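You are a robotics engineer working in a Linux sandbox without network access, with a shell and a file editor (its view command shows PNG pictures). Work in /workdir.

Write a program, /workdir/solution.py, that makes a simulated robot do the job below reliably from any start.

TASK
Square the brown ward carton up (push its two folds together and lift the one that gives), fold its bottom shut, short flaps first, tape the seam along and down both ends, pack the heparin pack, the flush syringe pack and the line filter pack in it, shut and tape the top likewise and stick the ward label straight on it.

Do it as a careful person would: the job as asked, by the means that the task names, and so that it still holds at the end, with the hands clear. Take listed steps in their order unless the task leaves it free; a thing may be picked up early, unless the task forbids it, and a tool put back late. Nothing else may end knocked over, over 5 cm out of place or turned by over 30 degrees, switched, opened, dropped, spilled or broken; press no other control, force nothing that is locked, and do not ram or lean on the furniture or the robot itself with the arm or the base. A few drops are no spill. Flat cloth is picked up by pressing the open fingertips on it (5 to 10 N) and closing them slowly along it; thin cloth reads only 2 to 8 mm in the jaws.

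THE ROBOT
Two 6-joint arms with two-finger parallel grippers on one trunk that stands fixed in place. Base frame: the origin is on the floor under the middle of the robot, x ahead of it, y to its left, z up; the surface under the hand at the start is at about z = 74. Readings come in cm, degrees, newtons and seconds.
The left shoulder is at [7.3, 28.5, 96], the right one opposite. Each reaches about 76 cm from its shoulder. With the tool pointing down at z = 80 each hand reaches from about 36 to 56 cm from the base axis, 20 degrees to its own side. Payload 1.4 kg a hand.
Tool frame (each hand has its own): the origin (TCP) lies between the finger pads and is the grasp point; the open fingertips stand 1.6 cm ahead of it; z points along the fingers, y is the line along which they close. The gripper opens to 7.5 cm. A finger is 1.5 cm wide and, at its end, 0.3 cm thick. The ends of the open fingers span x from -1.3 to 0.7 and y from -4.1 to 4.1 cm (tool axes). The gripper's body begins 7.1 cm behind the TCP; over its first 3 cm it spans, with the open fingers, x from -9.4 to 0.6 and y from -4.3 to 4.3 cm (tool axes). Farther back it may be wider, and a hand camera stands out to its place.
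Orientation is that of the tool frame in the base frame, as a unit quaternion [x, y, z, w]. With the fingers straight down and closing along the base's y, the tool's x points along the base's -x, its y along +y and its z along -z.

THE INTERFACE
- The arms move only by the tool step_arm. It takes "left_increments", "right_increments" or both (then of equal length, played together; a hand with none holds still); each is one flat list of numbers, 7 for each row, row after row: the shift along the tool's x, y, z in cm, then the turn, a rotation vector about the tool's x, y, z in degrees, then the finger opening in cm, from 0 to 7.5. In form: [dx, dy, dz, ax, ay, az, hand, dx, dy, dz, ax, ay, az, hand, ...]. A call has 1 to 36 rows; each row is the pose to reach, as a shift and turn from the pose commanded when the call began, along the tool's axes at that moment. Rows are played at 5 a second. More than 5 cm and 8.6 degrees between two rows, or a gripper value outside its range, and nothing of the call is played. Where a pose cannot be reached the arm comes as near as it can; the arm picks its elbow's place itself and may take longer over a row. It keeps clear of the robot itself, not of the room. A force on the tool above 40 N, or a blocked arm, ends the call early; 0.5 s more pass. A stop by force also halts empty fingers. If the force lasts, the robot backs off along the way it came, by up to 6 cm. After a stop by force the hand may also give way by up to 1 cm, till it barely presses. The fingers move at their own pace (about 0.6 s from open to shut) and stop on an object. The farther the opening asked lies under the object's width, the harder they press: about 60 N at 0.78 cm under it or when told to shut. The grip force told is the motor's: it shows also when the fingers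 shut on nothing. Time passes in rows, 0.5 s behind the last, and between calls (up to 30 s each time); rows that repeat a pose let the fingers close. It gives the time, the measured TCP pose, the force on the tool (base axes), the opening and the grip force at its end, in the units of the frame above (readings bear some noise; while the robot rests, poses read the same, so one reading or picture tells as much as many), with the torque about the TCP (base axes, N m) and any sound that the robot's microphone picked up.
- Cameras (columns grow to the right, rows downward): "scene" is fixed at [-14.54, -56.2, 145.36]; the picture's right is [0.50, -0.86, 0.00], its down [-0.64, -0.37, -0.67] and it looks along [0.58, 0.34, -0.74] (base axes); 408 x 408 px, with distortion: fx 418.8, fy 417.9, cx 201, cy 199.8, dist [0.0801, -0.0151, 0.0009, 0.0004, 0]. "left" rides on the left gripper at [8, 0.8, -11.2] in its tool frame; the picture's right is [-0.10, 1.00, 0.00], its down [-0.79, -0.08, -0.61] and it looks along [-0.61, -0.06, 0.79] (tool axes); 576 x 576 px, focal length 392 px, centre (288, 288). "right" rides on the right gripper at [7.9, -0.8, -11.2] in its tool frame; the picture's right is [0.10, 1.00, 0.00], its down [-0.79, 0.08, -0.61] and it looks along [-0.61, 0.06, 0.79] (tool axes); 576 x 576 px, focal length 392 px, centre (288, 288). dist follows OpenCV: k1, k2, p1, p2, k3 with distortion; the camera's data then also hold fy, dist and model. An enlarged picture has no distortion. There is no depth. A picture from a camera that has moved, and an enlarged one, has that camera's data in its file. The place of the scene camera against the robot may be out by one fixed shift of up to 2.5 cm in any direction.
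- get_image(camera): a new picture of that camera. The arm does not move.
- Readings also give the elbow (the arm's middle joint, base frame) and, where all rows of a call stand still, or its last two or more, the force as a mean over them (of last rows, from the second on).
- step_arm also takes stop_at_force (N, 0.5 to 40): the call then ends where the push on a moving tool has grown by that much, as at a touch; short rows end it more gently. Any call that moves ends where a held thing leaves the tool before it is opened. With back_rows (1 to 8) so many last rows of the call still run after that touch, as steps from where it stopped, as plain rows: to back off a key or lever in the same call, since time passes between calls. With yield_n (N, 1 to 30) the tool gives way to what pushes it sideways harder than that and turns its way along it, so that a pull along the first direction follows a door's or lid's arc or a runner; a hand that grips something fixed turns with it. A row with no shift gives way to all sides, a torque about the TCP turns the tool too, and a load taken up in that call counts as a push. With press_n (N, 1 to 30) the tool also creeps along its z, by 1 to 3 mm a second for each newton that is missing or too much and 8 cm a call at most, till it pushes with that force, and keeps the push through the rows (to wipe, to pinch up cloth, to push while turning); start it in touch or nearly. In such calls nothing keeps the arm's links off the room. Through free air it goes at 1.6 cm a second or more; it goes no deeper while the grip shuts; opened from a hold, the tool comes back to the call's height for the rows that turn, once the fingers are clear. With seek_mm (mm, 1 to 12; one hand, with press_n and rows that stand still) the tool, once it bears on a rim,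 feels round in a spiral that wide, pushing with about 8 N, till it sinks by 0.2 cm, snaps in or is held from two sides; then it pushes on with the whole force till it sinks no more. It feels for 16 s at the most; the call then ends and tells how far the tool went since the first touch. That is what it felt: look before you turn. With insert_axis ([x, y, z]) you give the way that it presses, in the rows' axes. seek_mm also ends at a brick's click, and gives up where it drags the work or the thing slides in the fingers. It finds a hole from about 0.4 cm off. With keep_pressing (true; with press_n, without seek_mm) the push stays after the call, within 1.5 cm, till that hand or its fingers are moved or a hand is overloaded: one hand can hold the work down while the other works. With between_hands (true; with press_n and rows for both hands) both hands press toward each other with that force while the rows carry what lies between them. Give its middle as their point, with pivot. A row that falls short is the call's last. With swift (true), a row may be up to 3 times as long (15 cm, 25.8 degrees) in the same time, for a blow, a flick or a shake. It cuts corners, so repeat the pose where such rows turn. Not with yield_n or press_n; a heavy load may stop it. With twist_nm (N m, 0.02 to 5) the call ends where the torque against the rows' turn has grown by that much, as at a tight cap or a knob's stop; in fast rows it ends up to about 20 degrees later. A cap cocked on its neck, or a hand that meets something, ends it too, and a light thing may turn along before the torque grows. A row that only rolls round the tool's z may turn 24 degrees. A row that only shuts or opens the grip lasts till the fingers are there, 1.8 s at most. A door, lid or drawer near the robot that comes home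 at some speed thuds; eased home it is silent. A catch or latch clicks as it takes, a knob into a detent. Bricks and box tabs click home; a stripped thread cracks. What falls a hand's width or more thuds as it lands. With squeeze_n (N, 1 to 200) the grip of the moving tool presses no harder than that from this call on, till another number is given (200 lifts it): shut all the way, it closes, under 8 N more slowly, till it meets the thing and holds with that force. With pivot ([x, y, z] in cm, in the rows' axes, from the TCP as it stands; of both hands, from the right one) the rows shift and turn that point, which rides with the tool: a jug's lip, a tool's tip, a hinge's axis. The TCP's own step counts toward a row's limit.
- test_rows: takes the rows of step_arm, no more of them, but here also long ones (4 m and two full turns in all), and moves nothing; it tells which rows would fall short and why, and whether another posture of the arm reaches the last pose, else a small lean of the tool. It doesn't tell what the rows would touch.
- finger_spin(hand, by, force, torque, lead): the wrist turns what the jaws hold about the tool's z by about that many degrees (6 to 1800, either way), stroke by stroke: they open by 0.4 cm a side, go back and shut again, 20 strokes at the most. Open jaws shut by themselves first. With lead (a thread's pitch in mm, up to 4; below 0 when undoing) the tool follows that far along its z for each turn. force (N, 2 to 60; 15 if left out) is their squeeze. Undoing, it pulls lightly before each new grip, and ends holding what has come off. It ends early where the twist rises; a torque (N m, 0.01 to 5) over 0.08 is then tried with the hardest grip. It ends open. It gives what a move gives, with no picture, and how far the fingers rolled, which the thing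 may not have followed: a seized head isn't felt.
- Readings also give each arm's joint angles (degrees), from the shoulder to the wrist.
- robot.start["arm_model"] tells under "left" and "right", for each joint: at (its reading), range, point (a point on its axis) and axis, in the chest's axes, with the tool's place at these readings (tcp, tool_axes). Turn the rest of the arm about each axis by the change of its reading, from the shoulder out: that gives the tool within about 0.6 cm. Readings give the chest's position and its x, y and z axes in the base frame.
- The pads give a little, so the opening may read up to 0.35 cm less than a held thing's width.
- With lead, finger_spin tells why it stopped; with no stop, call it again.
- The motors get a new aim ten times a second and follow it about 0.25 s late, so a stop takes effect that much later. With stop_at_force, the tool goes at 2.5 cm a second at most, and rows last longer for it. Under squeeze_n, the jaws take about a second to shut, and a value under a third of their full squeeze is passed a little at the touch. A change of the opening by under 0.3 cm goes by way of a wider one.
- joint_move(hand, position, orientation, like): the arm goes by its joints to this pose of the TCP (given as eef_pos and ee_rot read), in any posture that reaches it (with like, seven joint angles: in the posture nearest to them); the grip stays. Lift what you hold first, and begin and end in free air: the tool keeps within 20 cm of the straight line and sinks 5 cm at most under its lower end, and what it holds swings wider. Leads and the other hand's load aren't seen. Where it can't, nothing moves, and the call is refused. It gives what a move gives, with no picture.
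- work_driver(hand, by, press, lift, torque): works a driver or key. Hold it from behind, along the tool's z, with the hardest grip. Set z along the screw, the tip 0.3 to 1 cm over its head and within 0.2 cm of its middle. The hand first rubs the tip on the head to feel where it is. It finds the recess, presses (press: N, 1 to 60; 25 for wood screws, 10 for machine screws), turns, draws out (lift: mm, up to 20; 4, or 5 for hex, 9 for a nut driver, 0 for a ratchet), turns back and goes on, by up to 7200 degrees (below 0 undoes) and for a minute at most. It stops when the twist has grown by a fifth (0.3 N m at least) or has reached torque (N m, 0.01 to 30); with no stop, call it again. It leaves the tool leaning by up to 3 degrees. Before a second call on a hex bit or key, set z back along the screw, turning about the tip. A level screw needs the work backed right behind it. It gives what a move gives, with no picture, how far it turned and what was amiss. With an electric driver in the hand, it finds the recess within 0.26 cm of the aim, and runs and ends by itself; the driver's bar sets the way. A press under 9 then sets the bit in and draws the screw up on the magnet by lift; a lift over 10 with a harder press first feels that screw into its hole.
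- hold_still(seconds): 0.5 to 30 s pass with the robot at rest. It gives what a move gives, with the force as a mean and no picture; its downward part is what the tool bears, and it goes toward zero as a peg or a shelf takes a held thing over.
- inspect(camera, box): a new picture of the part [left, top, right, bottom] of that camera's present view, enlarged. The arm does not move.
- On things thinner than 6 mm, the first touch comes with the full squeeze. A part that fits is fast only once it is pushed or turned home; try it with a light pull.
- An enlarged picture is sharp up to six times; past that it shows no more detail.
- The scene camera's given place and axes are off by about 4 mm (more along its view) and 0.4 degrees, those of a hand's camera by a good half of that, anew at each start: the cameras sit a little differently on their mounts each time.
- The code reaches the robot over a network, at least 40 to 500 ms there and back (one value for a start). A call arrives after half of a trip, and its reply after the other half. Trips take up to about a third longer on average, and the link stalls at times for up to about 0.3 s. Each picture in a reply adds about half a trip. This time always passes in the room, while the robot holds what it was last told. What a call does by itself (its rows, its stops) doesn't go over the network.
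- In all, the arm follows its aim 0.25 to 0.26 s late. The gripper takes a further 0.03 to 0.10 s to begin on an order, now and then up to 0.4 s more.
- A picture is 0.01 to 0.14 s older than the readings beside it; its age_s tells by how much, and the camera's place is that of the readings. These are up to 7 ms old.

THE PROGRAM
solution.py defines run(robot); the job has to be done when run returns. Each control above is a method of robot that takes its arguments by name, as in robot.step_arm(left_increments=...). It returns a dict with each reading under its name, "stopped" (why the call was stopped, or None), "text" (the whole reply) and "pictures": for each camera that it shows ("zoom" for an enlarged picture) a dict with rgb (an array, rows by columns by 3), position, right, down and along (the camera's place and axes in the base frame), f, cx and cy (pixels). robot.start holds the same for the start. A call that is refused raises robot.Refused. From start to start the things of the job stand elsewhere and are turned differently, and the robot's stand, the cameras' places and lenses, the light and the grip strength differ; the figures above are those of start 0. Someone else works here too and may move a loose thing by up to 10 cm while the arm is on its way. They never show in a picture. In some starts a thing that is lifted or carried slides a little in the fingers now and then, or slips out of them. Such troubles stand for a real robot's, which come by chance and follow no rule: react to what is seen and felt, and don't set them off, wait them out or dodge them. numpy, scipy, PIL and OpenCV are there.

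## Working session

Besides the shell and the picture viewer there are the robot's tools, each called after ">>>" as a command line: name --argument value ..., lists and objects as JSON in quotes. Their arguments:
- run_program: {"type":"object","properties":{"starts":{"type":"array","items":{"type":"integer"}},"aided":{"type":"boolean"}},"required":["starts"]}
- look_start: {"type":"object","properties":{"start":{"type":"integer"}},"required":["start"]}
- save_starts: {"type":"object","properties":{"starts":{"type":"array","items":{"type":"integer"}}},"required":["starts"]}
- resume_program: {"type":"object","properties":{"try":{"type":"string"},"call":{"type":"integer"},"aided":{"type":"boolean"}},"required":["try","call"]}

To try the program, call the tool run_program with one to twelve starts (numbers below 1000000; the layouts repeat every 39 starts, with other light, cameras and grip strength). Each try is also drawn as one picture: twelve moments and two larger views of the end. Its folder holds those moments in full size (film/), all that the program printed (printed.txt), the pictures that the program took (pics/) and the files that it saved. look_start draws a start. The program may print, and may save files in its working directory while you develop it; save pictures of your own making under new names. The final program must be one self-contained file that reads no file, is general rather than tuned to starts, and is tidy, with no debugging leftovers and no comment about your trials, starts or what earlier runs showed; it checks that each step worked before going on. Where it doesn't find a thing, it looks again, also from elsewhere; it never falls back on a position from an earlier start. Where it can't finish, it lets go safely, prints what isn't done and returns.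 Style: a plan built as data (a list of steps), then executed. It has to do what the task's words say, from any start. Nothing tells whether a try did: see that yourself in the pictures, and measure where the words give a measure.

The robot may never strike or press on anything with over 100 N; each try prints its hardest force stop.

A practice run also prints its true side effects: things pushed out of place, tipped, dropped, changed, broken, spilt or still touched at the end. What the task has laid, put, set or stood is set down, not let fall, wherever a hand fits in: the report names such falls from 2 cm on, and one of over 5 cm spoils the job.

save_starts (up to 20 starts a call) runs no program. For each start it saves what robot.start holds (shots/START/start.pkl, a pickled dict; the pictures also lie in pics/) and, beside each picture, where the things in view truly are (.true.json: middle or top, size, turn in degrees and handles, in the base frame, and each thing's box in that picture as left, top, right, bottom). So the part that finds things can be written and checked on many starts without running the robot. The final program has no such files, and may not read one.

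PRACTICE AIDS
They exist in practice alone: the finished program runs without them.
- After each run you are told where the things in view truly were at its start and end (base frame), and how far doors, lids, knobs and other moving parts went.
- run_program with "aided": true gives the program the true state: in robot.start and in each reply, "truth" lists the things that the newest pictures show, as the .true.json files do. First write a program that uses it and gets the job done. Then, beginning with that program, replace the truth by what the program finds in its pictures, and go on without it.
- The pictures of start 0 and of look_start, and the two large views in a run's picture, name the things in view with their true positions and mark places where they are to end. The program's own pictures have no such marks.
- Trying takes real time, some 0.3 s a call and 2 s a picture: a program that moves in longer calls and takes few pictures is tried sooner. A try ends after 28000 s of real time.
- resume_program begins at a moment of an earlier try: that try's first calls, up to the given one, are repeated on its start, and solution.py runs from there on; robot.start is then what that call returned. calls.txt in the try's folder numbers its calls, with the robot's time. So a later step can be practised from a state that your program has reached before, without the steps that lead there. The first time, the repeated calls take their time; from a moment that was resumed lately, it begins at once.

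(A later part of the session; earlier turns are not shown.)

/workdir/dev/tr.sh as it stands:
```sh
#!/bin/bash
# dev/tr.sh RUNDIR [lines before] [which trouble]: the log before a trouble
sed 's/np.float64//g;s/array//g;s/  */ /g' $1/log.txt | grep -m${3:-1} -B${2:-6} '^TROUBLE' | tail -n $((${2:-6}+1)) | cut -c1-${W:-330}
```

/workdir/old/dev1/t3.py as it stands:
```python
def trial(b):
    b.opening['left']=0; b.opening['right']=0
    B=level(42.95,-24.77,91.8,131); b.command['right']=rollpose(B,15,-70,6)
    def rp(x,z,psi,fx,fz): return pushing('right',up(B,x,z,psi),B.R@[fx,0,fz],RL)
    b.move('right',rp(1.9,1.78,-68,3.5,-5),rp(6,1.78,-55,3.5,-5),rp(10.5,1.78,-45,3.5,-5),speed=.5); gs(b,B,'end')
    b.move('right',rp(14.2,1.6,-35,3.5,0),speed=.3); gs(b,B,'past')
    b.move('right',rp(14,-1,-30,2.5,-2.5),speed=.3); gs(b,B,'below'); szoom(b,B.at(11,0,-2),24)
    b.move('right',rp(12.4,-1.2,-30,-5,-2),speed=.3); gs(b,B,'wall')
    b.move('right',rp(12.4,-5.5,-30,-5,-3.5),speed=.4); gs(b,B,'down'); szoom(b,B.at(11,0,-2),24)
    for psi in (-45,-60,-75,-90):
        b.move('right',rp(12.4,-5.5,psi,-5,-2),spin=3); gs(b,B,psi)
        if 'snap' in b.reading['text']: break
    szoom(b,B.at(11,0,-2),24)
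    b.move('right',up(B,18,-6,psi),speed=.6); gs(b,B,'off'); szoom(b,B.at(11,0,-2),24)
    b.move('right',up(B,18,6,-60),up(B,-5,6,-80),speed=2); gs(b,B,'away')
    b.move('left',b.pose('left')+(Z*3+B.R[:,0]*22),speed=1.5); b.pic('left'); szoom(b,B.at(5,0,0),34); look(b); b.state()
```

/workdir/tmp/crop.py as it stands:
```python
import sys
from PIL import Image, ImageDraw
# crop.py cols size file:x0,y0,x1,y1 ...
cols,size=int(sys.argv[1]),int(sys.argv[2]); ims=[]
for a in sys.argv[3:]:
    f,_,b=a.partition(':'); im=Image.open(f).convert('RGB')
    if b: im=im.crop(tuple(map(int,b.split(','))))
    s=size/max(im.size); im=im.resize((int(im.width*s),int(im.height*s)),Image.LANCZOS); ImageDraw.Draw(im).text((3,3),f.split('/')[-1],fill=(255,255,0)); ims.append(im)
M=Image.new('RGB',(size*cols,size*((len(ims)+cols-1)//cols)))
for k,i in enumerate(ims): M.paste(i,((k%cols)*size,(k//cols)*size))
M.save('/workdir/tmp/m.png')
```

View /workdir/tmp/m.png

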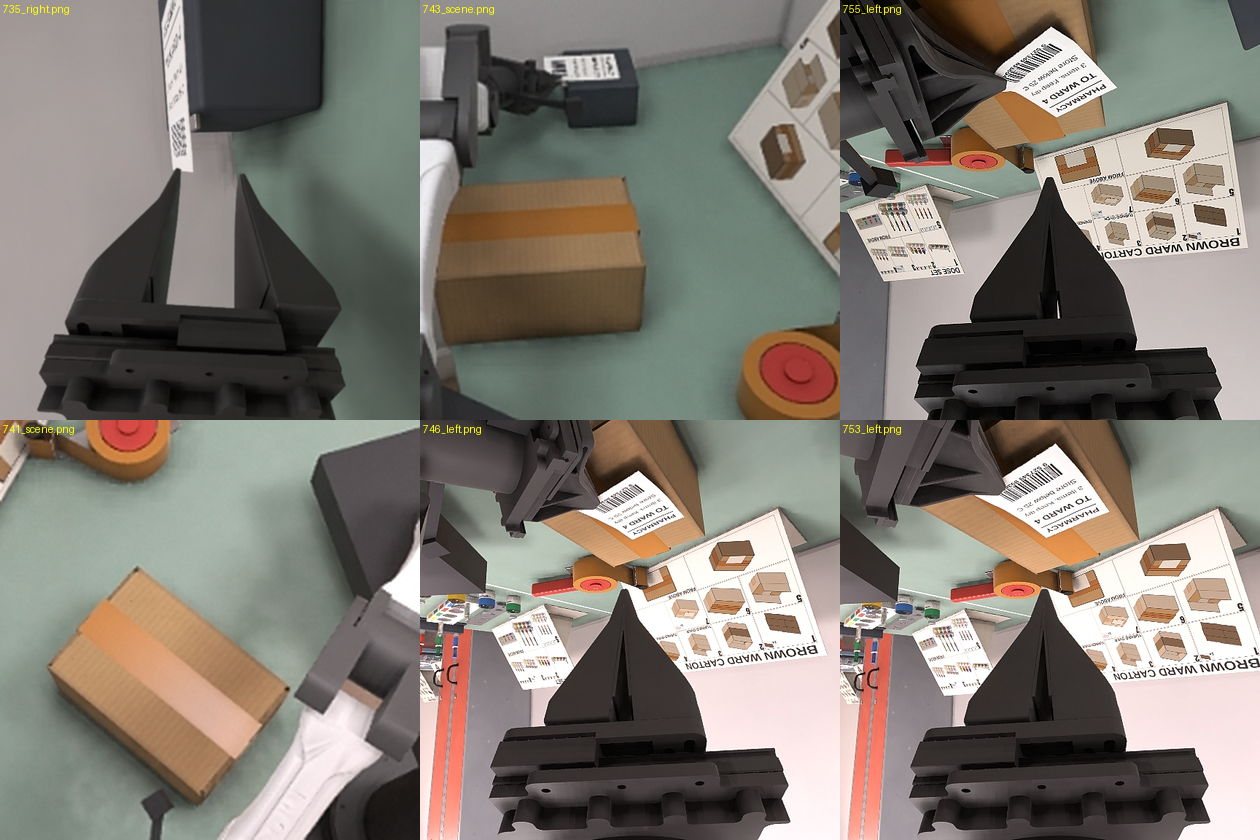

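```bash
cd /workdir; cat src/j_tape.py
```

```text
# ---------------------------------------------------------------- the tape gun

GUN, GUN_WEIGHT, HANDLE = 'tape gun', 4.9, 2.2
ROLLER, GUN_MIDDLE = np.array([14.15, -5, 2.9]), np.array([2.5, -0.5, 2.9])
# The gun lies nose away, but is worked with the hand the other way round: so it is first turned on the table.
TURNING_GRIPS = [(abs(lean) * 0.02 + abs(x + 7) * 0.1, Pose([x, -1.75, 2.9], turn(Y * lean) @ axes(-Z, x=-X)))
                 for x in (-6, -7.5, -9) for lean in (-24, -12, 0, 10, 20)]
WORKING_GRIP = Pose([-5, -1.75, 2.9], axes(heading(0, -65), x=X))
# The roller's way in the carton's frame: x, z, the nose's tilt, and the push along x and z.
TAPE_START = [(-14.2, -5.1, 90, 0, 0), (-12.4, -4.8, 90, 3, 1), (-12.4, -4.6, 90, 7, 1), (-12.4, -3.6, 90, 7, 1)]
TAPE_ON = [(-12.4, -2, 90, 6, 1), (-12.4, 0.2, 90, 5, 1), (-12.05, 1.2, 86, 4, -2), (-11.2, 1.6, 82, 2, -5), (-8, 1.6, 70, 2, -7),
           (-4, 1.6, 70, 2, -7), (-0.3, 1.6, 72, 2, -7)]
TAPE_OFF = [(3.5, 1.6, 65, 2, -7), (7, 1.6, 55, 2, -7), (10.5, 1.6, 45, 2, -7), (13.4, 1, 37, 2, 0), (13.1, -1, 33, 0.5, -1.5)]
TAPE_DOWN = [(12.3, -1.3, 33, -4.5, -1.5), (12.3, -2.4, 33, -6, -2), (12.3, -3.5, 33, -6, -2), (12.3, -4.6, 33, -6, -2), (12.3, -4.7, 33, -7, -2)]
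TAPE_CUT = [(13.2, -4.8, 45, 0, 0), (13.5, -4.8, 60, 0, 0), (15.3, -4.8, 75, 0, 0), (18, -5.5, 82, 0, 0), (20.5, -6, 85, 0, 0), (23, -6.5, 85, 0, 0),
            (25, -6.5, 87, 0, 0)]


class Taper(Folder):
    held = dropped = None
    strips = ()

    def grip_keys(self, frame, grip):
        return [frame @ grip + Z * 0.4, frame @ grip @ Pose(Z * -7)]

    def hover(self, name, grip, opening):
        """Brings the right hand before a grip and looks at the thing from there. False, if it has been moved."""
        self.arrive('right', self.grip_keys(foot(self.places[name]), grip)[1], opening)
        return self.locate(name, 'right', self.look('right')) < 2.5

    def take(self, name, grip, opening, width, lift, squeeze=200):
        """Shuts the right hand on a thing and lifts it a little. False, if it holds nothing of that width."""
        goal = foot(self.places[name]) @ grip
        if max(np.divide(self.command['right'].gap(goal @ Pose(Z * -7)), (3, 20))) > 1:
            self.arrive('right', goal @ Pose(Z * -7), opening)
        self.move('right', goal @ Pose(Z * -3.5), opening=opening, speed=2)
        self.settle('right', tries=1)
        self.move('right', goal, speed=1.2)
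        more = self.grip('right', 0, squeeze) - width
        print('   take', name, round(more, 2))  #dev
        if not -0.7 < more < 0.4 + 3 * abs(grip.R[2, 1]):
            self.grip('right', opening)
            self.move('right', goal @ Pose(Z * -7), speed=2)
            return False
        self.held, self.lying, self.held_width = name, self.places[name], width
        self.hold, self.load['right'] = grip, carried(grip.inverse(), BALLS[name])
        self.put(name, None)
        self.move('right', goal + lift, speed=1.2)
        self.keep_hold()
        return True

    def holds(self):
        return self.width('right') > self.held_width - 1.3

    def keep_hold(self):
        if not self.holds():
            raise Slip('the %s has slipped from the fingers' % self.held)

    def release(self):
        self.held, self.load['right'] = None, EMPTY

    def lay(self, name, place, opening):
        goal = foot(place) @ self.hold
        if max(self.command['right'].gap(goal)) > 2:
            self.travel('right', goal + Z * 5)
        self.move('right', goal + Z, goal, speed=0.8)
        self.grip('right', opening)
        self.release()
        self.put(name, place)
        self.move('right', goal @ Pose(Z * -7), speed=2)

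    def turning_grip(self, *frames):
        _, grip, room, _ = self.best('right', TURNING_GRIPS, lambda grip: [pose for frame in frames for pose in self.grip_keys(frame, grip)],
                                     opening=5, skip=(GUN, 'table', 'arm'))
        return grip, room

    def turning_way(self, place):
        """The grip and the frames by which the gun is best swung round to this place, and the room that they leave."""
        fixed, start, best = Obstacles(self.things, (GUN,)), foot(self.places[GUN]), (-99, None, None)
        shift = np.r_[(place - self.places[GUN])[:2], 0]
        for delay, detour in product((1, 2, 0.5), sorted(product(range(-6, 7, 3), range(-6, 10, 3), [0]), key=np.linalg.norm)):
            frames = [Pose(start.p + shift * share + np.multiply(detour, abs(sin(180 * share)) ** 0.5), start.toward(foot(place), share ** delay).R)
                      for share in np.linspace(0, 1, 9)]
            room = min(fixed.nearest(carried(frame, BALLS[GUN]))[0] for frame in frames) + 1
            if room > best[0]:
                grip, hand_room = self.turning_grip(*frames[::2])
                best = max(best, (min(room, hand_room), grip, frames), key=lambda way: way[0])
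            if best[0] > 1.5:
                break
        return best

    def turn_gun(self, place):
        for _ in range(4):
            room, grip, frames = self.turning_way(place)
            if room < -0.5:
                raise Trouble('there is no room to turn the tape gun')
            if self.hover(GUN, grip, 5) and self.take(GUN, grip, 5, HANDLE, Z * 0.7):
                self.move('right', *[frame @ grip + Z * 0.7 for frame in frames[1:]], speed=1.5, spin=4)
                self.lay(GUN, place, 5)
                if self.locate(GUN, 'right', self.look('right')) < 2:
                    return
        raise Trouble('the tape gun could not be turned')

    def stage_gun(self):
        """Lays the gun where the working grip can be taken, out of the carton's way."""
        self.shift_until(GUN, lambda frame, slack: self.turning_grip(frame)[1] > 0.4 + 0.8 * slack, force=9)
        self.gun_start = self.places[GUN]
        fixed, gauge = Obstacles(self.things, (GUN,)), self.gauge('right', 4.5, (GUN, 'table', 'arm'))
        zone, places = self.claim(), []
        for shift in product(range(-10, 17, 2), range(-10, 17, 2), range(-10, 121, 10)):
            frame = foot(self.gun_start + shift)
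            room = gauge(self.grip_keys(frame, WORKING_GRIP), 0.5)[0]
            if room > 0.5:
                balls = carried(frame, BALLS[GUN])
                room = min(room, fixed.nearest(balls)[0], between(balls, zone) + 1, self.desk.margin(frame.at(HUB)) - 4,
                           Obstacles(TRUNK).nearest(balls + [0, 0, 4, 0])[0], 2)
                places += [(np.hypot(*shift[:2]) * 0.05 + abs(shift[2]) * 0.005 - room, shift)] * int(room > 0.3)
        best = -0.5, None
        for _, shift in sorted(places)[:40]:
            best = max(best, (self.turning_way(self.gun_start + shift)[0] if any(shift) else 2, shift), key=lambda pair: pair[0])
            if best[0] > 0:
                break
        if best[1] is None:
            raise Trouble('there is no place to lay the tape gun ready')
        self.gun_stage = self.gun_start + best[1]
        print('   stage', self.gun_home.round(), self.gun_start.round(), self.gun_stage.round())  #dev
        if any(self.gun_stage != self.gun_start):
            self.turn_gun(self.gun_stage)

    def return_gun(self):
        self.rest('left')
        self.locate(GUN, 'right')
        if np.linalg.norm((self.places[GUN] - self.gun_start) / (1, 1, 5)) > 2.5:
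            self.turn_gun(self.gun_start)
        for _ in range(3):
            if np.hypot(*(self.places[GUN] - self.gun_home)[:2]) < 2.5:
                return
            here = foot(self.places[GUN])
            self.slide(GUN, [here.toward(foot(self.gun_home), share) for share in np.linspace(0, 1, 8)], 9)
        raise Trouble('the tape gun does not slide back to its place')

    def upright(self, x, z, tilt, y=0):
        """The right hand's pose for the roller at this place in the carton's frame."""
        R = np.column_stack([heading(180, -tilt), heading(180, 90 - tilt), Y])
        return self.carton.frame @ placing(np.array([x, y, z]), R, ROLLER) @ self.hold

    def bearing_on(self, pose, force):
        """The command that carries the gun at this pose and presses its roller on with this force."""
        roller, middle, lift = self.hold.local(ROLLER), self.hold.local(GUN_MIDDLE), Z * GUN_WEIGHT
        return pushing('right', pose, force + lift, roller, cross(pose.R @ (middle - roller), lift) * 0.01)

    def check_gun(self):
        """The left hand looks how the gun lies in the right one, and where that puts it against the carton. True, if it is fit to work."""
        views = self.watch('left', self.carton.frame.at(0, 0, 7), 42, 35, OPEN)
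        tool, height = self.pose('right'), self.carton.height

        def hold(values):
            return Pose(self.hold.p + values[:3], turn(values[3:]) @ self.hold.R)

        def gun(values):
            return [('tape', box) for colour, box in parts_of(GUN, tool @ hold(values).inverse()) if colour != 'red']

        cover, spread = Cover(views, ['tape']), np.array([1.2, 0.4, 1, 1.5, 6, 1.5])
        _, start = climb(lambda values: cover.sums(gun(values))[0] - 5 * ((values / spread) ** 2).sum(), np.zeros(6), spread, 3)
        fit = Fit(views, lambda values: gun(values[:6]) + Carton(values[6:], height).parts(), np.r_[np.zeros(6), self.carton.values],
                  np.r_[spread, 0.5, 0.5, 1.5, 1.5, 5, 5, 5, 5], self.calibration, start=np.r_[start, self.carton.values])
        count, match = agreement(views, gun(fit.values[:6]), self.screens())
        print('   gun in hand', start, fit.values[:6], fit.doubt[:6], count, round(match, 2), (fit.values[6:] - self.carton.values)[:3], gun_miss(self, tool @ hold(fit.values[:6]).inverse(), fit.values[6:]))  #dev
        if count < 15 or match < 0.5 or abs(fit.values[4]) > 14:
            return False
        self.learn(fit)
        self.hold = (tool @ hold(fit.values[:6]).inverse()).inverse() @ self.pose('right')
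        self.stand(Carton(fit.values[6:], height))
        return True

    def fetch_gun(self):
        for _ in range(4):
            self.rest('left')
            self.locate(GUN, 'right')
            if self.gauge('right', 4.5, (GUN, 'table'))(self.grip_keys(foot(self.places[GUN]), WORKING_GRIP))[0] < 0.2:
                self.turn_gun(self.gun_stage)
            if self.take(GUN, WORKING_GRIP, 4.5, HANDLE, Z * 4):
                self.travel('right', self.bearing_on(self.upright(-4, 9.5, 65), ZERO))
                self.keep_hold()
                if self.check_gun():
                    return
                self.lay(GUN, self.gun_stage, 4.5)
        raise Trouble('the tape gun could not be taken')

    def shut_flaps(self):
        """The open left hand comes down on both long flaps and follows them till they lie flat. Returns its pose there."""
        frame = self.carton.frame

        def astride(fold):
            pose = frame @ placing(np.array([7, 0, 0.4 + FOLD_RADIUS * cos(fold) + 0.3 * sin(fold)]), pointing(180, 45), TIP)
            return pose, min(OPEN, 2 * (FLAP - FOLD_RADIUS * sin(fold) + 0.3 * cos(fold)))

        self.arrive('left', astride(25)[0] + Z * 2, OPEN)
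        self.play({'left': [(pushing('left', astride(fold)[0], -Z * 20 * ramp(fold, 35, 70)), astride(fold)[1]) for fold in (25, *range(30, 91, 4), 90)]})
        peek(self, 'shut', frame.local(self.pose('left').at(TIP)))  #dev
        if frame.local(self.pose('left').at(TIP))[2] > 1.8:
            raise Trouble('the long flaps do not shut')
        self.stand(self.carton.folded(**dict.fromkeys(WALLS, 90)))
        return astride(90)[0]

    def roll_to(self, x, z, tilt, push_x, push_z):
        """Leads the roller to a place and takes out how it drifts wherever it does not press. Returns by how much it misses."""
        frame, force, text = self.carton.frame, np.array([push_x, 0, push_z]), ''
        with suppress(Trouble):
            pose = self.upright(x + self.drift[0], z + self.drift[2], tilt, self.drift[1])
            text = self.move('right', self.bearing_on(pose, frame.R @ force), speed=0.5, spin=3, rows=3)
        self.keep_hold()
        miss = [x, 0, z] - frame.local(self.pose('right').at(self.hold.local(ROLLER)))
        self.drift += 0.6 * np.clip(miss, -0.8, 0.8) * (abs(force) < 3) * (force.any() or x < 0 or Y)
        self.sounds += re.findall(r'\b(?:rip|snap)\b', text)
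        print(f' {x},{z}:', *miss.round(1), *re.findall(r'\b(?:rip|snap)\b', text), end=';')  #dev
        return miss

    def roll(self, way):
        """Rolls along the way, and returns what the tape sounded like."""
        self.sounds = []
        for step in way:
            miss = self.roll_to(*step)
            if way is TAPE_DOWN and miss[2] < -0.5:
                self.roll_to(13.6, step[1], 29, 0, -1.5)
                self.roll_to(*step)
            if way is TAPE_CUT and 'snap' in self.sounds:
                break
        return self.sounds

    def change_hold(self, astride):
        """The left hand gets out of the gun's way, and holds the carton down beside the seam instead. Returns its pose there."""
        axes, ahead = self.carton.frame.R, [self.upright(*step[:3]) for step in TAPE_OFF + TAPE_DOWN + TAPE_CUT]
        gun = {'gun %d %d' % (i, k): box for i, pose in enumerate(ahead) for k, (_, box) in enumerate(parts_of(GUN, pose @ self.hold.inverse()))}
        for shift in ((1.5, -0.5, 0.7), (5, -1.5, 1.8)):
            with suppress(Trouble):
                self.move('left', astride + axes @ shift, speed=1)
        return self.hold_down('left', [(x, -5.7, 0.6) for x in (3, 6, 0, -3)], axes @ [2, 0, -22], skip=('flap',),
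                              other=np.vstack([arm_balls('right', pose, 2) for pose in ahead]), extra=gun)

    def run_gun(self):
        """Lays one strip from the far wall over the seam to the near wall, and notes whether it took at the start and ran on unbroken."""
        self.travel('right', self.bearing_on(self.upright(-16, -3, 90), ZERO))
        astride, self.drift = self.shut_flaps(), np.zeros(3)
        start, sounds = self.roll(TAPE_START), self.roll(TAPE_ON)
        peek(self, 'half')  #dev
        holder = self.change_hold(astride)
        sounds += self.roll(TAPE_OFF)
        self.roll(TAPE_DOWN)
        peek(self, 'down')  #dev
        self.roll(TAPE_CUT)
        self.strips += (start[-1:] == ['rip'] and 'snap' not in sounds,)
        self.move('right', self.bearing_on(self.upright(21, -4, 85), ZERO), speed=1)
        self.let_go('left', holder)
        self.move('right', *[self.bearing_on(self.upright(*step), ZERO) for step in ((19, 4, 88, 4), (8, 7, 88, 7))], speed=2)
        self.rest('left')
        self.lay(GUN, self.gun_stage, 4.5)

    def taped(self, views, points):
        """Which of the points on the carton's middle plane show tape: a deeper orange than the card on both sides."""
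        frame, marks = self.carton.frame, np.zeros(len(points), bool)
        for view in views:
            pixels = view.project(frame.at(points[:, None] + np.outer((-5.2, -0.6, 0.6, 5.2), Y)))
            orange = sample(view.orange, pixels)
            marks |= (sample(view.open, pixels).min(axis=1) > 0.9) & (orange[:, 1:3].min(axis=1) - orange[:, ::3].min(axis=1) > 0.25)
        return marks

    def tape_lies(self):
        """Whether the pictures show the flaps shut, and tape all along the seam and well down the near wall."""
        views = self.find_carton(self.carton.folded(inner=50, outer=50), loose=0)
        frame = self.carton.frame
        along = self.taped(views, np.outer(np.arange(-10, 10.1), X) + Z * 0.6)
        views = self.watch('left', frame.at(9, 0, -2), 28, facing=frame.R[:, 0])
        self.stand(Carton(self.fit_carton(views, self.carton, 0).values, self.carton.height))
        down = self.taped(views, X * 11.2 - np.outer(np.arange(0.5, 10, 0.5), Z))
        print('   tape', *(''.join('.#'[int(k)] for k in marks) for marks in (along, down)))  #dev
        return min(self.carton.folds['inner'], self.carton.folds['outer']) > 80 and along.mean() > 0.9 and down[1:6].all()

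    def tape(self):
        while not ((any(self.strips) or len(self.strips) > 1) and self.tape_lies()):
            if len(self.strips) > 2:
                raise Trouble('the tape does not lie along the seam and down the ends')
            self.straighten('site')
            self.fetch_gun()
            self.run_gun()
        self.strips = ()
```

```bash
cd /workdir; echo "--13"; W=260 dev/tr.sh runs/093_start13 10; sed 's/np.float64//g;s/array//g;s/  */ /g' runs/093_start13/log.txt | sed -n '/TROUBLE/,$p' | cut -c1-240 | head -40; echo "--19";  sed 's/np.float64//g;s/array//g;s/  */ /g' runs/093_start19/log.txt | grep -B5 -A6 "left the tool" | cut -c1-240 | tail -16
```

```text
--13
#213 twisted 88 l[32.1, -8.8, 86.9] r[42.5, -28.6, 86.9] b[44.2, -15.4, 86.9] [30.4, -22.0, 86.9] -62.0 90 bbf=84 btf=3 lbf=89 lw=88 rbf=90 rw=88
 carton [ 38.2 -18.3 119.1 -2.9 86. 0.7 85.6 47. ] 231 0.89 ('miss', ([0.8, 0.3, 0.5]), 'bbf=48 lbf=87 lw=87 rbf=89 rw=87')
 carton [ 38.2 -18.3 118.9 -2.9 86.1 0.9 85.6 0.3] 171 0.67 ('miss', ([0.8, 0.3, 0.3]), 'bbf=48 lbf=87 lw=87 rbf=89 rw=87')
#227 pinched inner [ 0. -9.3 5.8] [ 0. 0.97 -0.26] l[32.8, -8.3, 86.9] r[43.4, -28.0, 86.9] b[45.0, -14.8, 86.9] [31.2, -21.5, 86.9] -62.0 90 bbf=48 lbf=87 lw=87 rbf=89 rw=87
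#230 twisted 85 l[32.6, -8.1, 86.9] r[43.4, -27.7, 86.9] b[44.8, -14.4, 86.9] [31.1, -21.4, 86.9] -61.0 90 bbf=48 fbf=82 ftf=1 lbf=89 lw=88 rbf=89 rtf=1 rw=88
 carton [ 38.5 -17.5 119.7 -2. 85.8 46. 85. 46.6] 222 0.84 ('miss', ([0.8, 0.5, 0.9]), 'bbf=48 fbf=47 lbf=88 lw=88 rbf=88 rw=88')
 carton [ 38.3 -17.2 119.5 1. 85.3 9.8 86.1 47.2] 168 0.65 ('miss', ([0.6, 0.8, 0.7]), 'bbf=48 fbf=47 lbf=88 lw=88 rbf=88 rw=88')
== 4 fold_long_flaps #237 134s cpu 54 
 take tape gun -0.04
Trouble while trying to tape the bottom: stopped in row 8 (right hand): the held thing left the tool; the commanded pose is now the measured one
TROUBLE 248 Slip ['tape:2009', 'fetch_gun:1908', 'travel:593', 'play:376']
TROUBLE 248 Slip ['tape:2009', 'fetch_gun:1908', 'travel:593', 'play:376']
 carton [ 38.5 -17.5 119.8 -2. 85.5 45.3 85.2 61.1] 210 0.85 ('miss', ([0.8, 0.4, 1. ]), 'bbf=48 fbf=47 lbf=88 lw=88 rbf=88 rw=88')
Trouble while trying to tape the bottom: there is no room to turn the tape gun
TROUBLE 259 Trouble ['tape:2009', 'fetch_gun:1906', 'turn_gun:1821']
 carton [ 38.6 -17.6 119.8 -1.7 85.6 45.1 85.2 63.5] 214 0.86 ('miss', ([0.9, 0.4, 1. ]), 'bbf=48 fbf=47 lbf=88 lw=88 rbf=88 rw=88')
 take tape gun -0.01
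 gun in hand [ 0. -0.4 0.25 0.38 0. -1.5 ] [ 0.48 -0.04 0.18 0.13 -0.43 -0.16] [0.37 0.37 0.4 1.42 1.42 1.41] 40 0.87 [-0.04 -0.05 0.09] ('miss', ([-0.3, -0. , 0. ]), 91)
#284 shut [ 9.28 0.26 -0.3 ] l[32.6, -7.8, 86.9] r[42.9, -27.6, 86.9] [30.8, -21.0, 86.9] -62.0 90 bbf=90 fbf=90 ftf=1 lbf=90 lw=88 rbf=90 rtf=1 rw=88
 -14.2,-5.1: 0.1 -0.0 -0.1; -12.4,-4.8: 0.5 0.2 -0.3; ! 287 ['heard: rip']
 -12.4,-4.6: 0.1 -0.0 -0.1 rip; -12.4,-3.6: 0.0 -0.1 0.1; ! 289 ['heard: rip']
 -12.4,-2: 0.1 -0.2 -0.0 rip; ! 290 ['heard: rip']
 -12.4,0.2: 0.2 -0.1 0.1 rip; ! 291 ['heard: rip']
 -12.05,1.2: -0.3 0.3 -0.1 rip; -11.2,1.6: -1.6 -0.1 0.1; ! 293 ['heard: rip']
 -8,1.6: -0.4 0.5 0.0 rip; ! 294 ['heard: rip']
 -4,1.6: 0.1 0.3 -0.0 rip; ! 295 ['heard: rip']
 -0.3,1.6: -0.4 0.0 -0.1 rip;#296 half l[32.6, -7.7, 86.9] r[43.0, -27.6, 86.9] [30.9, -21.0, 86.9] -62.0 90 bbf=90 fbf=90 ftf=1 lbf=90 lw=88 rbf=90 rtf=1 rw=88
 hold [ 6. -5.7 0.6] [-0.78 0.37 -0.5 ] ((1.2590799229875835), 'arm')
 ! 306 ['heard: rip, rip']
 3.5,1.6: -0.1 0.1 -0.0 rip rip; ! 307 ['heard: rip, rip']
 7,1.6: 0.1 -0.1 0.1 rip rip; ! 308 ['heard: rip']
 10.5,1.6: 0.5 -0.3 0.3 rip; ! 309 ['heard: rip']
 13.4,1: -0.9 0.1 0.9 rip; 13.1,-1: -0.2 -0.2 0.6; ! 311 ['heard: rip']
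 12.3,-1.3: -0.2 0.1 0.2 rip; 12.3,-2.4: -0.2 0.1 0.1; ! 313 ['heard: rip']
 12.3,-3.5: -0.2 0.2 -0.1 rip; 12.3,-4.6: -0.2 0.1 -0.1; 12.3,-4.7: 0.8 -0.6 -0.3;#316 down l[32.7, -8.7, 86.9] r[45.0, -27.3, 86.9] [32.3, -22.0, 86.9] -57.0 90 bbf=90 fbf=90 ftf=1 lbf=90 lw=88 rbf=90 rtf=1 rw=88
 13.2,-4.8: 1.2 -0.3 -0.8; 13.5,-4.8: 1.2 0.1 -0.8; 15.3,-4.8: 0.9 0.1 -0.8; 18,-5.5: 1.1 -0.2 -0.9; 20.5,-6: 1.0 0.0 -0.8; ! 322 ['heard: snap']
 23,-6.5: 1.0 -0.2 -0.7 snap; carton [ 39.7 -17.7 123.9 -2.1 90. 90. 90. 90. ] 241 0.85 ('miss', ([0.8, 0.3, 0.6]), 'bbf=90 fbf=90 lbf=90 lw=88 rbf=90 rw=88')
 carton [ 39.6 -17.8 123.7 -1.6 90. 50. 90. 50. ] 157 0.6 ('miss', ([0.8, 0.3, 0.4]), 'bbf=90 fbf=90 lbf=90 lw=88 rbf=90 rw=88')
 carton [ 39.6 -17.5 125. -2.1 90. 90. 90. 90. ] 111 0.87 ('miss', ([0.7, 0.5, 1.6]), 'bbf=90 fbf=90 lbf=90 lw=88 rbf=90 rw=88')
 tape ##################### ##########.........
== 5 tape #336 366s cpu 71 
#341 carried l[38.5, -9.1, 86.9] r[38.5, -31.5, 86.9] b[46.2, -20.5, 86.9] [30.8, -20.0, 86.9] -90.0 90 bbf=90 fbf=90 lbf=90 lw=88 rbf=90 rtf=1 rw=88
 carton [ 39.3 -19.9 91. -2.1 88. 90.5 89.9 89.9] 258 0.87 ('miss', ([0.8, 0.4, 1. ]), 'bbf=90 fbf=90 lbf=90 lw=88 rbf=90 rw=88')
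#351 carried l[39.0, -9.5, 81.8] r[38.8, -31.9, 81.9] b[38.9, -21.0, 74.2] [38.9, -20.4, 89.5] -90.0 180 bbf=90 fbf=90 lbf=90 lw=88 rbf=90 rtf=1 rw=88
#357 carried l[32.5, -8.9, 81.8] r[33.0, -31.2, 81.9] b[32.7, -20.3, 74.2] [32.7, -19.8, 89.5] -89.0 180 bbf=90 fbf=90 lbf=90 lw=88 rbf=90 rtf=1 rw=88
 carton [ 28.4 -19.7 92.1 -0.7 -0.1 0.7 2.6 0.4] 95 0.38 ('miss', ([-4.4, 0.4, 0.8]), 'bbf=90 fbf=90 lbf=90 lw=88 rbf=90 rw=88')
 carton [ 28.7 -19.4 92. 2.4 13.7 -1.6 2.3 1.5] 245 0.56 ('miss', ([-4.1, 0.7, 0.7]), 'fbf=90 lw=88 rw=88')
 carton [ 28.6 -19. 91.9 0.3 0.1 1. 0.4 0.9] 162 0.38 ('miss', ([-4.1, 1.1, 0.6]), 'bbf=90 fbf=90 lw=88 rbf=90 rw=88')
Trouble while trying to turn the carton over: the carton is not standing where it was
TROUBLE 372 Trouble ['turn_over:2091', 'find_carton:1217']
 carton [ 28.1 -20.3 92. 1.2 12.6 3. 7. -1.2] 158 0.63 ('miss', ([-4.6, -0.2, 0.7]), 'bbf=90 fbf=90 lw=88 rbf=90 rw=88')
--19
 10.5,1.6: 0.4 -0.1 0.2 rip; 13.4,1: -0.5 0.2 0.9; 13.1,-1: 0.2 -0.2 0.4; ! 649 ['heard: rip']
 12.3,-1.3: 0.2 -0.3 -0.1 rip; ! 650 ['heard: rip']
 12.3,-2.4: 0.3 -0.0 -0.3 rip; 12.3,-3.5: 0.2 -0.0 -0.0; ! 652 ['heard: rip']
 12.3,-4.6: 0.3 0.0 0.1 rip; 12.3,-4.7: 0.3 -0.0 -0.0;#654 down l[34.7, -13.4, 79.5] r[47.0, -32.1, 79.5] b[34.5, -27.0, 79.5] [47.3, -18.5, 79.5] -57.0 90 btf=90 ftf=90 ltf=90 lw=90 rtf=90 rw=90
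 13.2,-4.8: 0.9 -0.0 -0.5; 13.5,-4.8: 0.9 -0.0 -0.5; 15.3,-4.8: 1.1 0.0 -0.6; 18,-5.5: 1.1 -0.0 -0.5; 20.5,-6: 0.9 -0.1 -0.4; ! 660 ['heard: snap']
 23,-6.5: 1.0 -0.3 -0.3 snap;Trouble while trying to tape the top: stopped in row 28 (right hand): the held thing left the tool; the commanded pose is now the measured one
TROUBLE 665 Slip ['tape:2010', 'run_gun:1982', 'lay:1790', 'travel:593', 'play:376']
 carton [ 41. -23.5 123. 0.3 84.2 84.9 89.9 86.2] 276 1.0 ('miss', ([ 0.1, -0.8, -0.3]), 'btf=90 ftf=90 ltf=90 lw=90 rtf=90 rw=90')
 carton [ 41. -23.6 123. 0.3 84.2 84.9 89.9 86.2] 274 1.0 ('miss', ([ 0.1, -0.9, -0.3]), 'btf=90 ftf=90 ltf=90 lw=90 rtf=90 rw=90')
 carton [ 40.7 -23.9 122.1 0.3 84.2 85. 89.9 86.2] 119 0.9 ('miss', ([-0.1, -1.2, -1.3]), 'btf=90 ftf=90 ltf=90 lw=90 rtf=90 rw=90')
 tape ##################### ###############....
== 14 tape #678 361s cpu 100 
```

```bash
cd /workdir; cat src/k_turn.py; sed -n '/def fit_carton/,$p' src/f_scene.py; ls runs/093_start13/pics | sed -n '/^3[3-9]/p' | grep png | tr '\n' ' '; ls runs/093_start13/pics | sed -n '/^2[4-8]/p' | grep png | tr '\n' ' '
```

```text
# ---------------------------------------------------------------- carrying the carton between both hands

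SECTION = np.array([(0, y, z) for y in (-7.7, 7.7) for z in (5.6, -12.8)])
CLAMP_FORCE, CLAMP_OPENING = 7, {'left': 5, 'right': 0}


def axle(place, roll, lift=0):
    """A level frame in the middle of the carton, when that is rolled by this angle from standing on its flaps."""
    return foot(place) + Z * (lift - (SECTION @ turn(X * roll).T)[:, 2].min())


def on_end(hand, frame, R, roll, out):
    """A hand at its end wall. The left one turns the carton with two fingertips; the right one is only a pivot."""
    if hand == 'left':
        return frame @ placing(X * (11.2 + out), turn(X * roll) @ R, np.array([-1, 0, 1.6]))
    return frame @ placing(X * -(11.2 + out), R, TIP)


class Carrier(Taper):
    def carry(self, start, goal, first, last):
        """Clamps the carton by its end walls and carries it from start to goal, while rolling it from the first to the last angle."""
        shares = np.linspace(0, 1, 31 if first != last else 16)
        keys = [(axle(start + (goal - start) * share, first + (last - first) * share, np.interp(share, (0, 0.14, 0.86, 1), (0, 1.5, 1.5, 0))),
                 (last - first) * (share - 0.5)) for share in shares]
        ways = {'left': [(abs(pitch - 33) * 0.03 + abs(roll) * 0.01, turn(X * roll) @ pointing(180, pitch))
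                         for pitch in (25, 33, 41) for roll in range(-45, 46, 15)],
                'right': [((1 - pointing(azimuth, pitch)[0, 2]) * 3 + abs(roll) * 0.003, pointing(azimuth, pitch, roll))
                          for azimuth in range(-72, 1, 6) for pitch in range(10, 61, 10) for roll in range(-100, 101, 20)]}

        def poses(hand, R, keys, out):
            return [on_end(hand, frame, R, roll, out) for frame, roll in keys]

        def samples(hand, R):
            return poses(hand, R, keys[::len(keys) // 2], 0) + poses(hand, R, keys[::len(keys) - 1], 3)

        def clamps(*skip):
            sweep = Drum(keys[len(keys) // 2][0] @ Pose(ZERO, turn(Y * 90)), (30, 30, max(2, 20 - np.linalg.norm((goal - start) * [1.2, 1.2, 0.3]))))
            return {hand: self.choose(hand, ways[hand], partial(samples, hand), opening=CLAMP_OPENING[hand], skip=('carton', 'arm', *skip),
                                      extra={'sweep': sweep}, enough=1.2) for hand in SIDE}

        try:
            chosen = clamps()
        except Trouble:
            zone = np.vstack([arm_balls(hand, pose, CLAMP_OPENING[hand]) for hand, R in clamps('pack').items() for pose in samples(hand, R)])
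            self.clear_packs(np.vstack([zone, self.claim()]), self.packs_near(zone))
            chosen = clamps()
        for hand in SIDE:
            self.travel(hand, *poses(hand, chosen[hand], keys[:1], 3), CLAMP_OPENING[hand])
        self.settle(*SIDE, tries=1)
        closing = [(2, 0), (1, 0), (0, 0), (0, 0.25), (0, 0.5), (0, 0.75), (0, 1)]
        script = [(keys[0], *step) for step in closing] + [(key, 0, 1) for key in keys] + [(keys[-1], *step) for step in closing[::-1] + [(3, 0)]]
        self.play({hand: [(pushing(hand, *poses(hand, chosen[hand], [key], out), key[0].R[:, 0] * -SIDE[hand] * CLAMP_FORCE * share), CLAMP_OPENING[hand])
                          for key, out, share in script] for hand in SIDE})
        peek(self, 'carried')  #dev

    def straighten(self, name):
        """Brings the carton to the site of this name, if it stands off it."""
        site = getattr(self, name)
        for _ in range(3):
            here, roll = self.carton.values[:3], 180 * (self.carton.height == ON_BOTTOM)
            if np.hypot(*(here - site)[:2]) < 2.5 and abs(here[2] - site[2]) < 4.5:
                return
            self.carry(here, site, roll, roll)
            self.stand(Carton([*site, *self.carton.values[3:]], self.carton.height))
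            self.find_carton()
        raise Trouble('the carton does not stay at its site')

    def turn_over(self):
        """Two quarter turns stand the carton on its taped bottom."""
        if self.carton and self.carton.height == ON_FLAPS:
            self.straighten('turn_site')
            self.carry(self.carton.values[:3], self.turn_site, 0, 90)
            self.stand(None)
            self.things['carton'] = Drum(axle(self.turn_site, 90) @ Pose(ZERO, turn(Y * 90)), (27, 27, 22))
        if not self.carton:
            self.carry(self.turn_site, self.turn_site, 90, 180)
            self.stand(Carton([*self.turn_site, 0, 0, 0, 0, 0], ON_BOTTOM))
            self.find_carton()
    def fit_carton(self, views, carton, loose):
        """Fits a standing carton to the pictures; loose is how far its flaps may be from where they are expected."""
        guess, spread = carton.values, np.array([5, 5, 15, 1 + loose] + [0.5 + loose] * 4)
        screens = [box for name in self.places for _, box in parts_of(name, self.places[name]) if type(box) is Box]
        cover = Cover(views, ['card'], screens=screens)

        def model(values):
            return Carton(values, carton.height).parts()

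        def covered(values):
            return cover.sums(model(values))[0] - 40 * (((values - guess) / spread) ** 2).sum()

        starts = guess + np.outer((0, -15, 15), np.eye(8)[2])
        _, values = max((climb(covered, start, (3, 3, 10, 0, 0, 0, 0, 0), 2) for start in starts), key=lambda pair: pair[0])
        fit = Fit(views, model, guess, spread, self.calibration, screens=screens, start=climb(covered, values, spread / 3, 2)[1])
        print('   carton', fit.values.round(1), fit.count, round(fit.match, 2), carton_miss(fit.values))  #dev
        return fit

    def find_carton(self, *others, loose=4):
        """Looks at the standing carton with both hands, and from other places if that is not enough.

        Others are further shapes that it may have, if a flap did not go as it should. Returns the views."""
        views = []
        for distance, pitch in ((44, 55), (36, 75), (52, 35)):
            for hand in SIDE:
                views += self.watch(hand, self.carton.frame.at(0, 0, -1), distance, pitch)
            fits = []
            for carton in (self.carton, *others):
                if not fits or fits[0][0].match < 0.9:
                    fits.append((self.fit_carton(views[-4:], carton, loose), carton.height))
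            fit, height = max(fits, key=lambda pair: pair[0].match)
            if fit.count > 50 and fit.match > 0.72 and max(fit.doubt[:3] / (1, 1, 2.5)) < 1:
                self.learn(fit)
                self.stand(Carton(fit.values, height))
                return views
        raise Trouble('the carton is not standing where it was')
330_scene.png 351_scene.png 368_left.png 370_right.png 372_left.png 377_scene.png 379_left.png 381_right.png 387_scene.png 393_scene.png 395_left.png 397_right.png 240_scene.png 243_scene.png 248_left.png 250_right.png 258_scene.png 261_scene.png 266_left.png 268_right.png 271_right.png 284_left.png 286_right.png 288_right.png 
```

```bash
cd /workdir; sed -n '/^class Carton/,$p' src/e_things.py; sed -n '/^class Scene\|^class .*(Eyes)/,/def fit_carton/p' src/f_scene.py; awk 'NR>=338 && NR<=358' runs/093_start13/calls.txt | cut -c1-150
```

```text
class Carton:
    """Its frame lies on the upper rim, with x toward the end near the left arm and y toward the robot.

    The values are x, y, yaw, how far it is out of square, and how far the four upper flaps are folded in."""

    def __init__(self, values, height):
        self.values, self.height = np.array(values, float), height
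        self.frame = level(values[0], values[1], TABLE + height, values[2])
        self.folds = dict(zip(WALLS, self.values[4:]))

    def folded(self, **folds):
        return Carton([*self.values[:4], *{**self.folds, **folds}.values()], self.height)

    def hinge(self, wall):
        """A frame on the wall's upper hinge, with x outward."""
        yaw, distance, _, rise = WALLS[wall]
        to_middle, outward = (self.values[3], 0) if rise else (0, self.values[3])
        return self.frame @ level(*heading(yaw + to_middle)[:2] * distance, rise, yaw + outward)

    def flap(self, wall, fold=None):
        """The same frame turned with the flap, which runs along z."""
        return self.hinge(wall) @ Pose(ZERO, turn(Y * -(self.folds[wall] if fold is None else fold)))

    def boxes(self):
        boxes = {}
        for wall, (_, _, width, rise) in WALLS.items():
            tall = self.height + rise
            boxes['carton %s wall' % wall] = Box(self.hinge(wall) @ Pose(Z * -tall / 2), (CARD, width + 0.2, tall))
            boxes['carton %s flap' % wall] = Box(self.flap(wall) @ Pose(Z * (FLAP / 2 - 0.1)), (CARD, width - 0.6, FLAP))
        return boxes

    def parts(self):
        return [('card', box) for box in self.boxes().values()]
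class Scene(Eyes):
    def __init__(self, robot):
        super().__init__(robot)
        self.places, self.desk, self.carton = {}, None, None

    def put(self, name, place):
        """Notes where a thing lies on the table; None, if it no longer does."""
        self.places.pop(name, None)
        self.things = {key: box for key, box in self.things.items() if not key.startswith(name)}
        if place is not None:
            self.places[name] = np.array(place, float)
            self.things.update({'%s %d' % (name, k): box for k, (_, box) in enumerate(parts_of(name, place))})

    def stand(self, carton):
        self.carton = carton
        self.things = {key: box for key, box in self.things.items() if not key.startswith('carton')}
        if carton:
            self.things.update(carton.boxes())

    def screens(self):
        return list(self.carton.boxes().values()) if self.carton else []

    def spot(self, views, name):
        """Looks for a thing in the pictures, on this job's part of the table."""
        def allowed(point):
            point = [point[0], point[1], TABLE]
            near = name not in self.places or np.hypot(*(self.places[name][:2] - point[:2])) < 26
            return near and self.desk.margin(point) > -2 and (name not in PACKS or self.desk.frame.local(point)[1] > self.desk.border + 15)

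        if name in PACKS:
            others = [parts_of(other, place)[0][1] for other, place in self.places.items() if other in PACKS and other != name]
            views = [view.without(others) for view in views]
        found = search(views, name, allowed, self.places.get(name), self.screens())
        if not found or found[1] < (0.8 if name in PACKS else 0.68):
            return None
        period = 360 if name in ('tape gun', 'ward label') else 180
        usual = self.places[name][2] if name in self.places else self.desk.yaw + 90
        return np.r_[found[0][:2], usual + wrap(found[0][2] - usual, period)]

    def refine(self, views, fresh):
        """Fits all things to the pictures, starting from these fresh places. False, if the pictures do not bear those out."""
        guess = {**self.places, **fresh}

        def model(values):
            return [part for name, place in zip(guess, values.reshape(-1, 3)) for part in parts_of(name, place)]

        spread = [(3, 3, 10) if name in fresh else (1, 1, 3) for name in guess]
        fit = Fit(views, model, np.ravel(list(guess.values())), np.ravel(spread), self.calibration, screens=self.screens())
        places, doubts = (dict(zip(guess, numbers.reshape(-1, 3))) for numbers in (fit.values, fit.doubt))
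        for name in fresh:
            others = [box for other in places if other != name for _, box in parts_of(other, places[other]) if type(box) is Box]
            count, share = agreement(views, parts_of(name, places[name]), self.screens() + others)
            if count < 12 or share < 0.45 or doubts[name][2] > 5:
                return False
        self.learn(fit)
        for name, place in places.items():
            self.put(name, place)
        return True

    def survey(self):
        self.things, views = {'what may stand on the table': Box(Pose([50, 0, 80]), (200, 200, 12))}, []
        for hand, *numbers in POSTS:
            self.travel(hand, post(hand, *numbers), 0)
            views += self.look(hand)
        more = list(MORE_POSTS)
        while not self.map_table(views):
            free = [(hand, *numbers) for hand, *numbers in more if self.gauge(hand)([post(hand, *numbers)])[0] > 1]
            if not free:
                raise Trouble('could not find: ' + ', '.join(name for name in SHAPES if name not in self.places))
            for hand, *numbers in free[:2]:
                more.remove((hand, *numbers))
                self.travel(hand, post(hand, *numbers))
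                views += self.look(hand)
        self.gun_home = self.places['tape gun']

    def map_table(self, views):
        """Finds the table and all the things in the pictures; True, if none is missing."""
        found = search(views, 'flat carton', lambda point: True)
        if not found:
            return False
        fit = Fit(views, lambda place: parts_of('flat carton', place), found[0], (5, 5, 10), self.calibration, (40, 28, 18, 10, 6, 4, 3))
        self.desk, self.places = Desk(views, fit.values), {}
        self.things.update(self.desk.boxes)
        views = [view.without(self.desk.boxes.values()) for view in views]
        self.places['flat carton'] = np.r_[fit.values[:2], self.desk.yaw + 90 + wrap(fit.values[2] - self.desk.yaw - 90, 180)]
        for name in ['tape gun', 'ward label', *PACKS, *PACKS]:
            self.places.pop(name, None)
            place = self.spot(views, name)
            if place is not None:
                self.places[name] = place
            elif name not in PACKS:
                return False
            if name == 'tape gun':
                self.desk.border = self.desk.frame.local(carried(foot(place), BALLS[name])[:, :3])[:, 1].min() - 7
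        if len(self.places) < len(SHAPES):
            return False
        self.things = {**self.desk.boxes, 'other work': Box(self.desk.frame @ Pose([60, self.desk.border - 30, 0]), (200, 60, 18))}
        return self.refine(views, dict(self.places))

    def middle(self, name):
        return foot(self.places[name]).at(Z * MARKS[name][1])

    def locate(self, name, hand, views=()):
        """Finds a thing anew: in these pictures, else by looking for it from farther and farther off. Returns how far it has moved."""
        before, views = self.places[name], list(views)
        for eye, distance in [(None, 0)] * bool(views) + [(hand, 34), (hand, 50), (OTHER[hand], 50), (hand, 62), (OTHER[hand], 62)]:
            if eye:
                if eye != hand:
                    self.rest(hand)
                with suppress(Trouble):
                    views += self.watch(eye, self.middle(name), distance + 10 * (name == 'flat carton'))
                if eye != hand:
                    self.rest(eye)
            latest = [view.without(self.desk.boxes.values()) for view in views[-2:]]
            place = self.spot(latest, name) if latest else None
            if place is not None and self.refine(latest, {name: place}):
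                return max(np.hypot(*(self.places[name] - before)[:2]), abs(self.places[name][2] - before[2]) / 6)
        raise Trouble('the %s is nowhere to be seen' % name)

    def fit_carton(self, views, carton, loose):
338 710.9 s step_arm
339 711.8 s step_arm
340 718.8 s step_arm
341 719.0 s get_image
342 721.8 s step_arm
343 722.0 s get_image
344 724.7 s step_arm
345 724.9 s get_image
346 729.6 s step_arm
347 732.6 s step_arm
348 733.5 s step_arm
349 741.6 s step_arm
350 744.5 s step_arm
351 744.7 s get_image
352 750.7 s step_arm
353 752.9 s step_arm
354 753.9 s step_arm
355 762.1 s step_arm
356 764.8 s step_arm
357 765.0 s get_image
358 768.5 s step_arm
```

```bash
cd /workdir; python3 tmp/crop.py 3 400 runs/093_start13/pics/377_scene.png:100,100,330,330 runs/093_start13/pics/387_scene.png:100,100,330,330 runs/093_start13/pics/393_scene.png:100,100,330,330 runs/093_start13/pics/395_left.png runs/093_start13/pics/284_left.png runs/093_start13/pics/286_right.png; ls runs/093_start13/pics | sed -n '/^2[7-9]/p' | grep png | tr '\n' ' '
```

```text
271_right.png 284_left.png 286_right.png 288_right.png 292_right.png 295_left.png 297_right.png 
```

View /workdir/tmp/m.png

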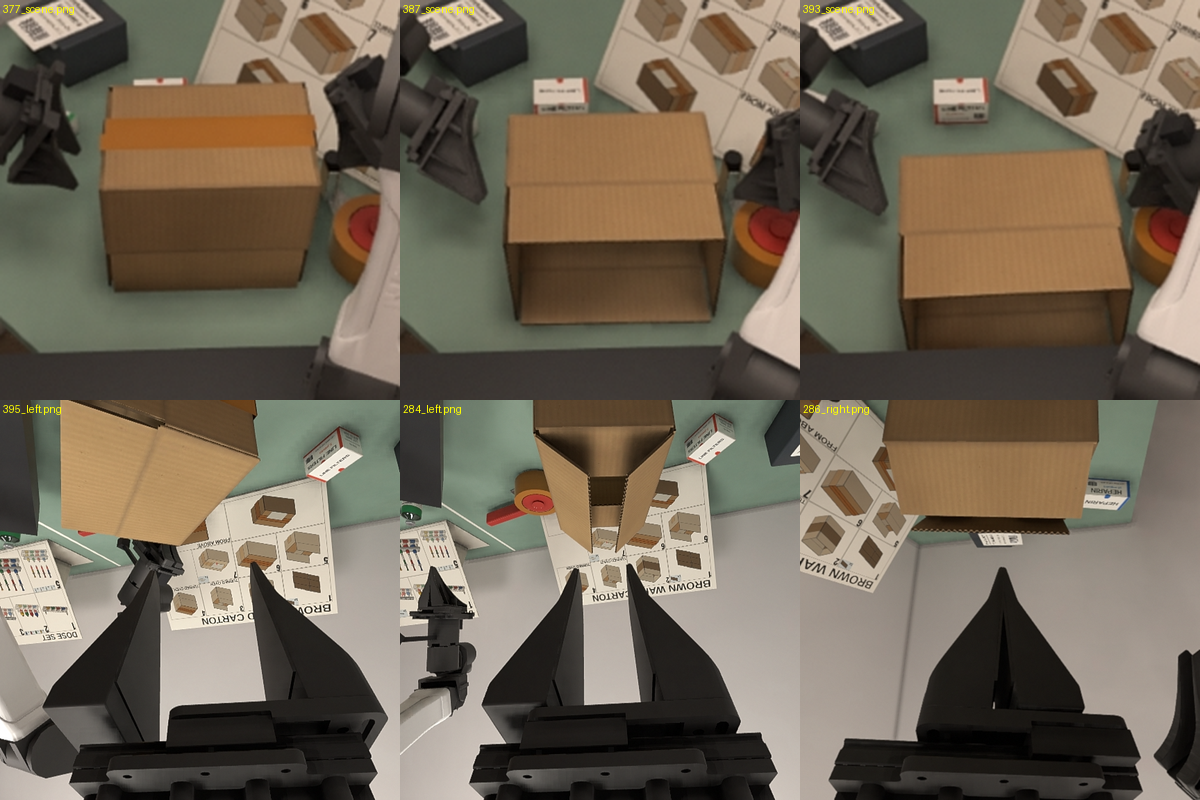

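```bash
cd /workdir; cat tmp/t3.py; cat dev/resume.sh; ls runs/093_start19 | head -40 | tr '\n' ' '; grep -h "left the tool" runs/09[0-3]*/log.txt runs/08*/log.txt | grep -c . ; for d in runs/0[6-9]*; do [ -f $d/log.txt ] && grep -H -A1 "^Trouble.*left the tool" $d/log.txt | cut -c1-190; done | tail -30
```

```text
import sys,glob; sys.argv=['x']
exec(open('/workdir/dev/dry.py').read().split("verbose=")[0])
def real(run,k,cls=None):
    global n; n=int(run.split('start')[1])%39
    f=Fake(n if n in LAY else 2); j=f.job=(cls or Job)(f); F=glob.glob(f'runs/{run}/state_*_{k}.pkl')[0]
    restore(j,base64.b64encode(open(F,'rb').read())); f.P=dict(j.sent); f.g=dict(j.opening); j.reading=f.reply(); return j
def show(j,hand,path,skip=()):
    W=Obstacles({**TRUNK,**j.things,'table':Box(Pose(Z*(TABLE-10)),(400,400,20))},skip)
    for i,(P,o) in enumerate(path):
        B=j.balls(hand,P,o); G=W.gaps(B); a,b=np.unravel_index(G.argmin(),G.shape)
        print(i+1,P.p.round(1),inverse(hand,P)[0].round(),round(G.min(),1),W.names[a],b,B[b].round(1))
#!/bin/bash
# usage: resume.sh RUNDIR STEPINDEX devfile [INDEX in devfile]; builds solution.py that goes on with that step
cd /workdir; F=$(ls $1/state_*_$2.pkl); N=$(basename $F | cut -d_ -f2); N=$((10#$N))
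echo "RESUME=($N,${4:-$2},'$(base64 -w0 $F)')" > tmp/res.py; dev/mk.sh $3 tmp/res.py; echo "call $N"
calls.txt film film.png log.txt pics printed.txt solution.py state_016_1.pkl state_086_2.pkl state_099_3.pkl state_178_4.pkl state_212_5.pkl state_290_6.pkl state_315_7.pkl state_315_8.pkl state_358_9.pkl state_417_10.pkl state_466_11.pkl state_481_12.pkl state_562_13.pkl state_594_14.pkl state_678_15.pkl views.pkl 3
runs/092_start5/log.txt:Trouble while trying to tape the bottom: stopped in row 29 (right hand): the held thing left the tool; the commanded pose is now the measured one
runs/092_start5/log.txt-TROUBLE 265 Slip ['tape:1972', 'run_gun:1945', 'lay:1771', 'travel:589', 'play:376']
runs/093_start13/log.txt:Trouble while trying to tape the bottom: stopped in row 8 (right hand): the held thing left the tool; the commanded pose is now the measured one
runs/093_start13/log.txt-TROUBLE 248 Slip ['tape:2009', 'fetch_gun:1908', 'travel:593', 'play:376']grep: runs/08*/log.txt: No such file or directory
```

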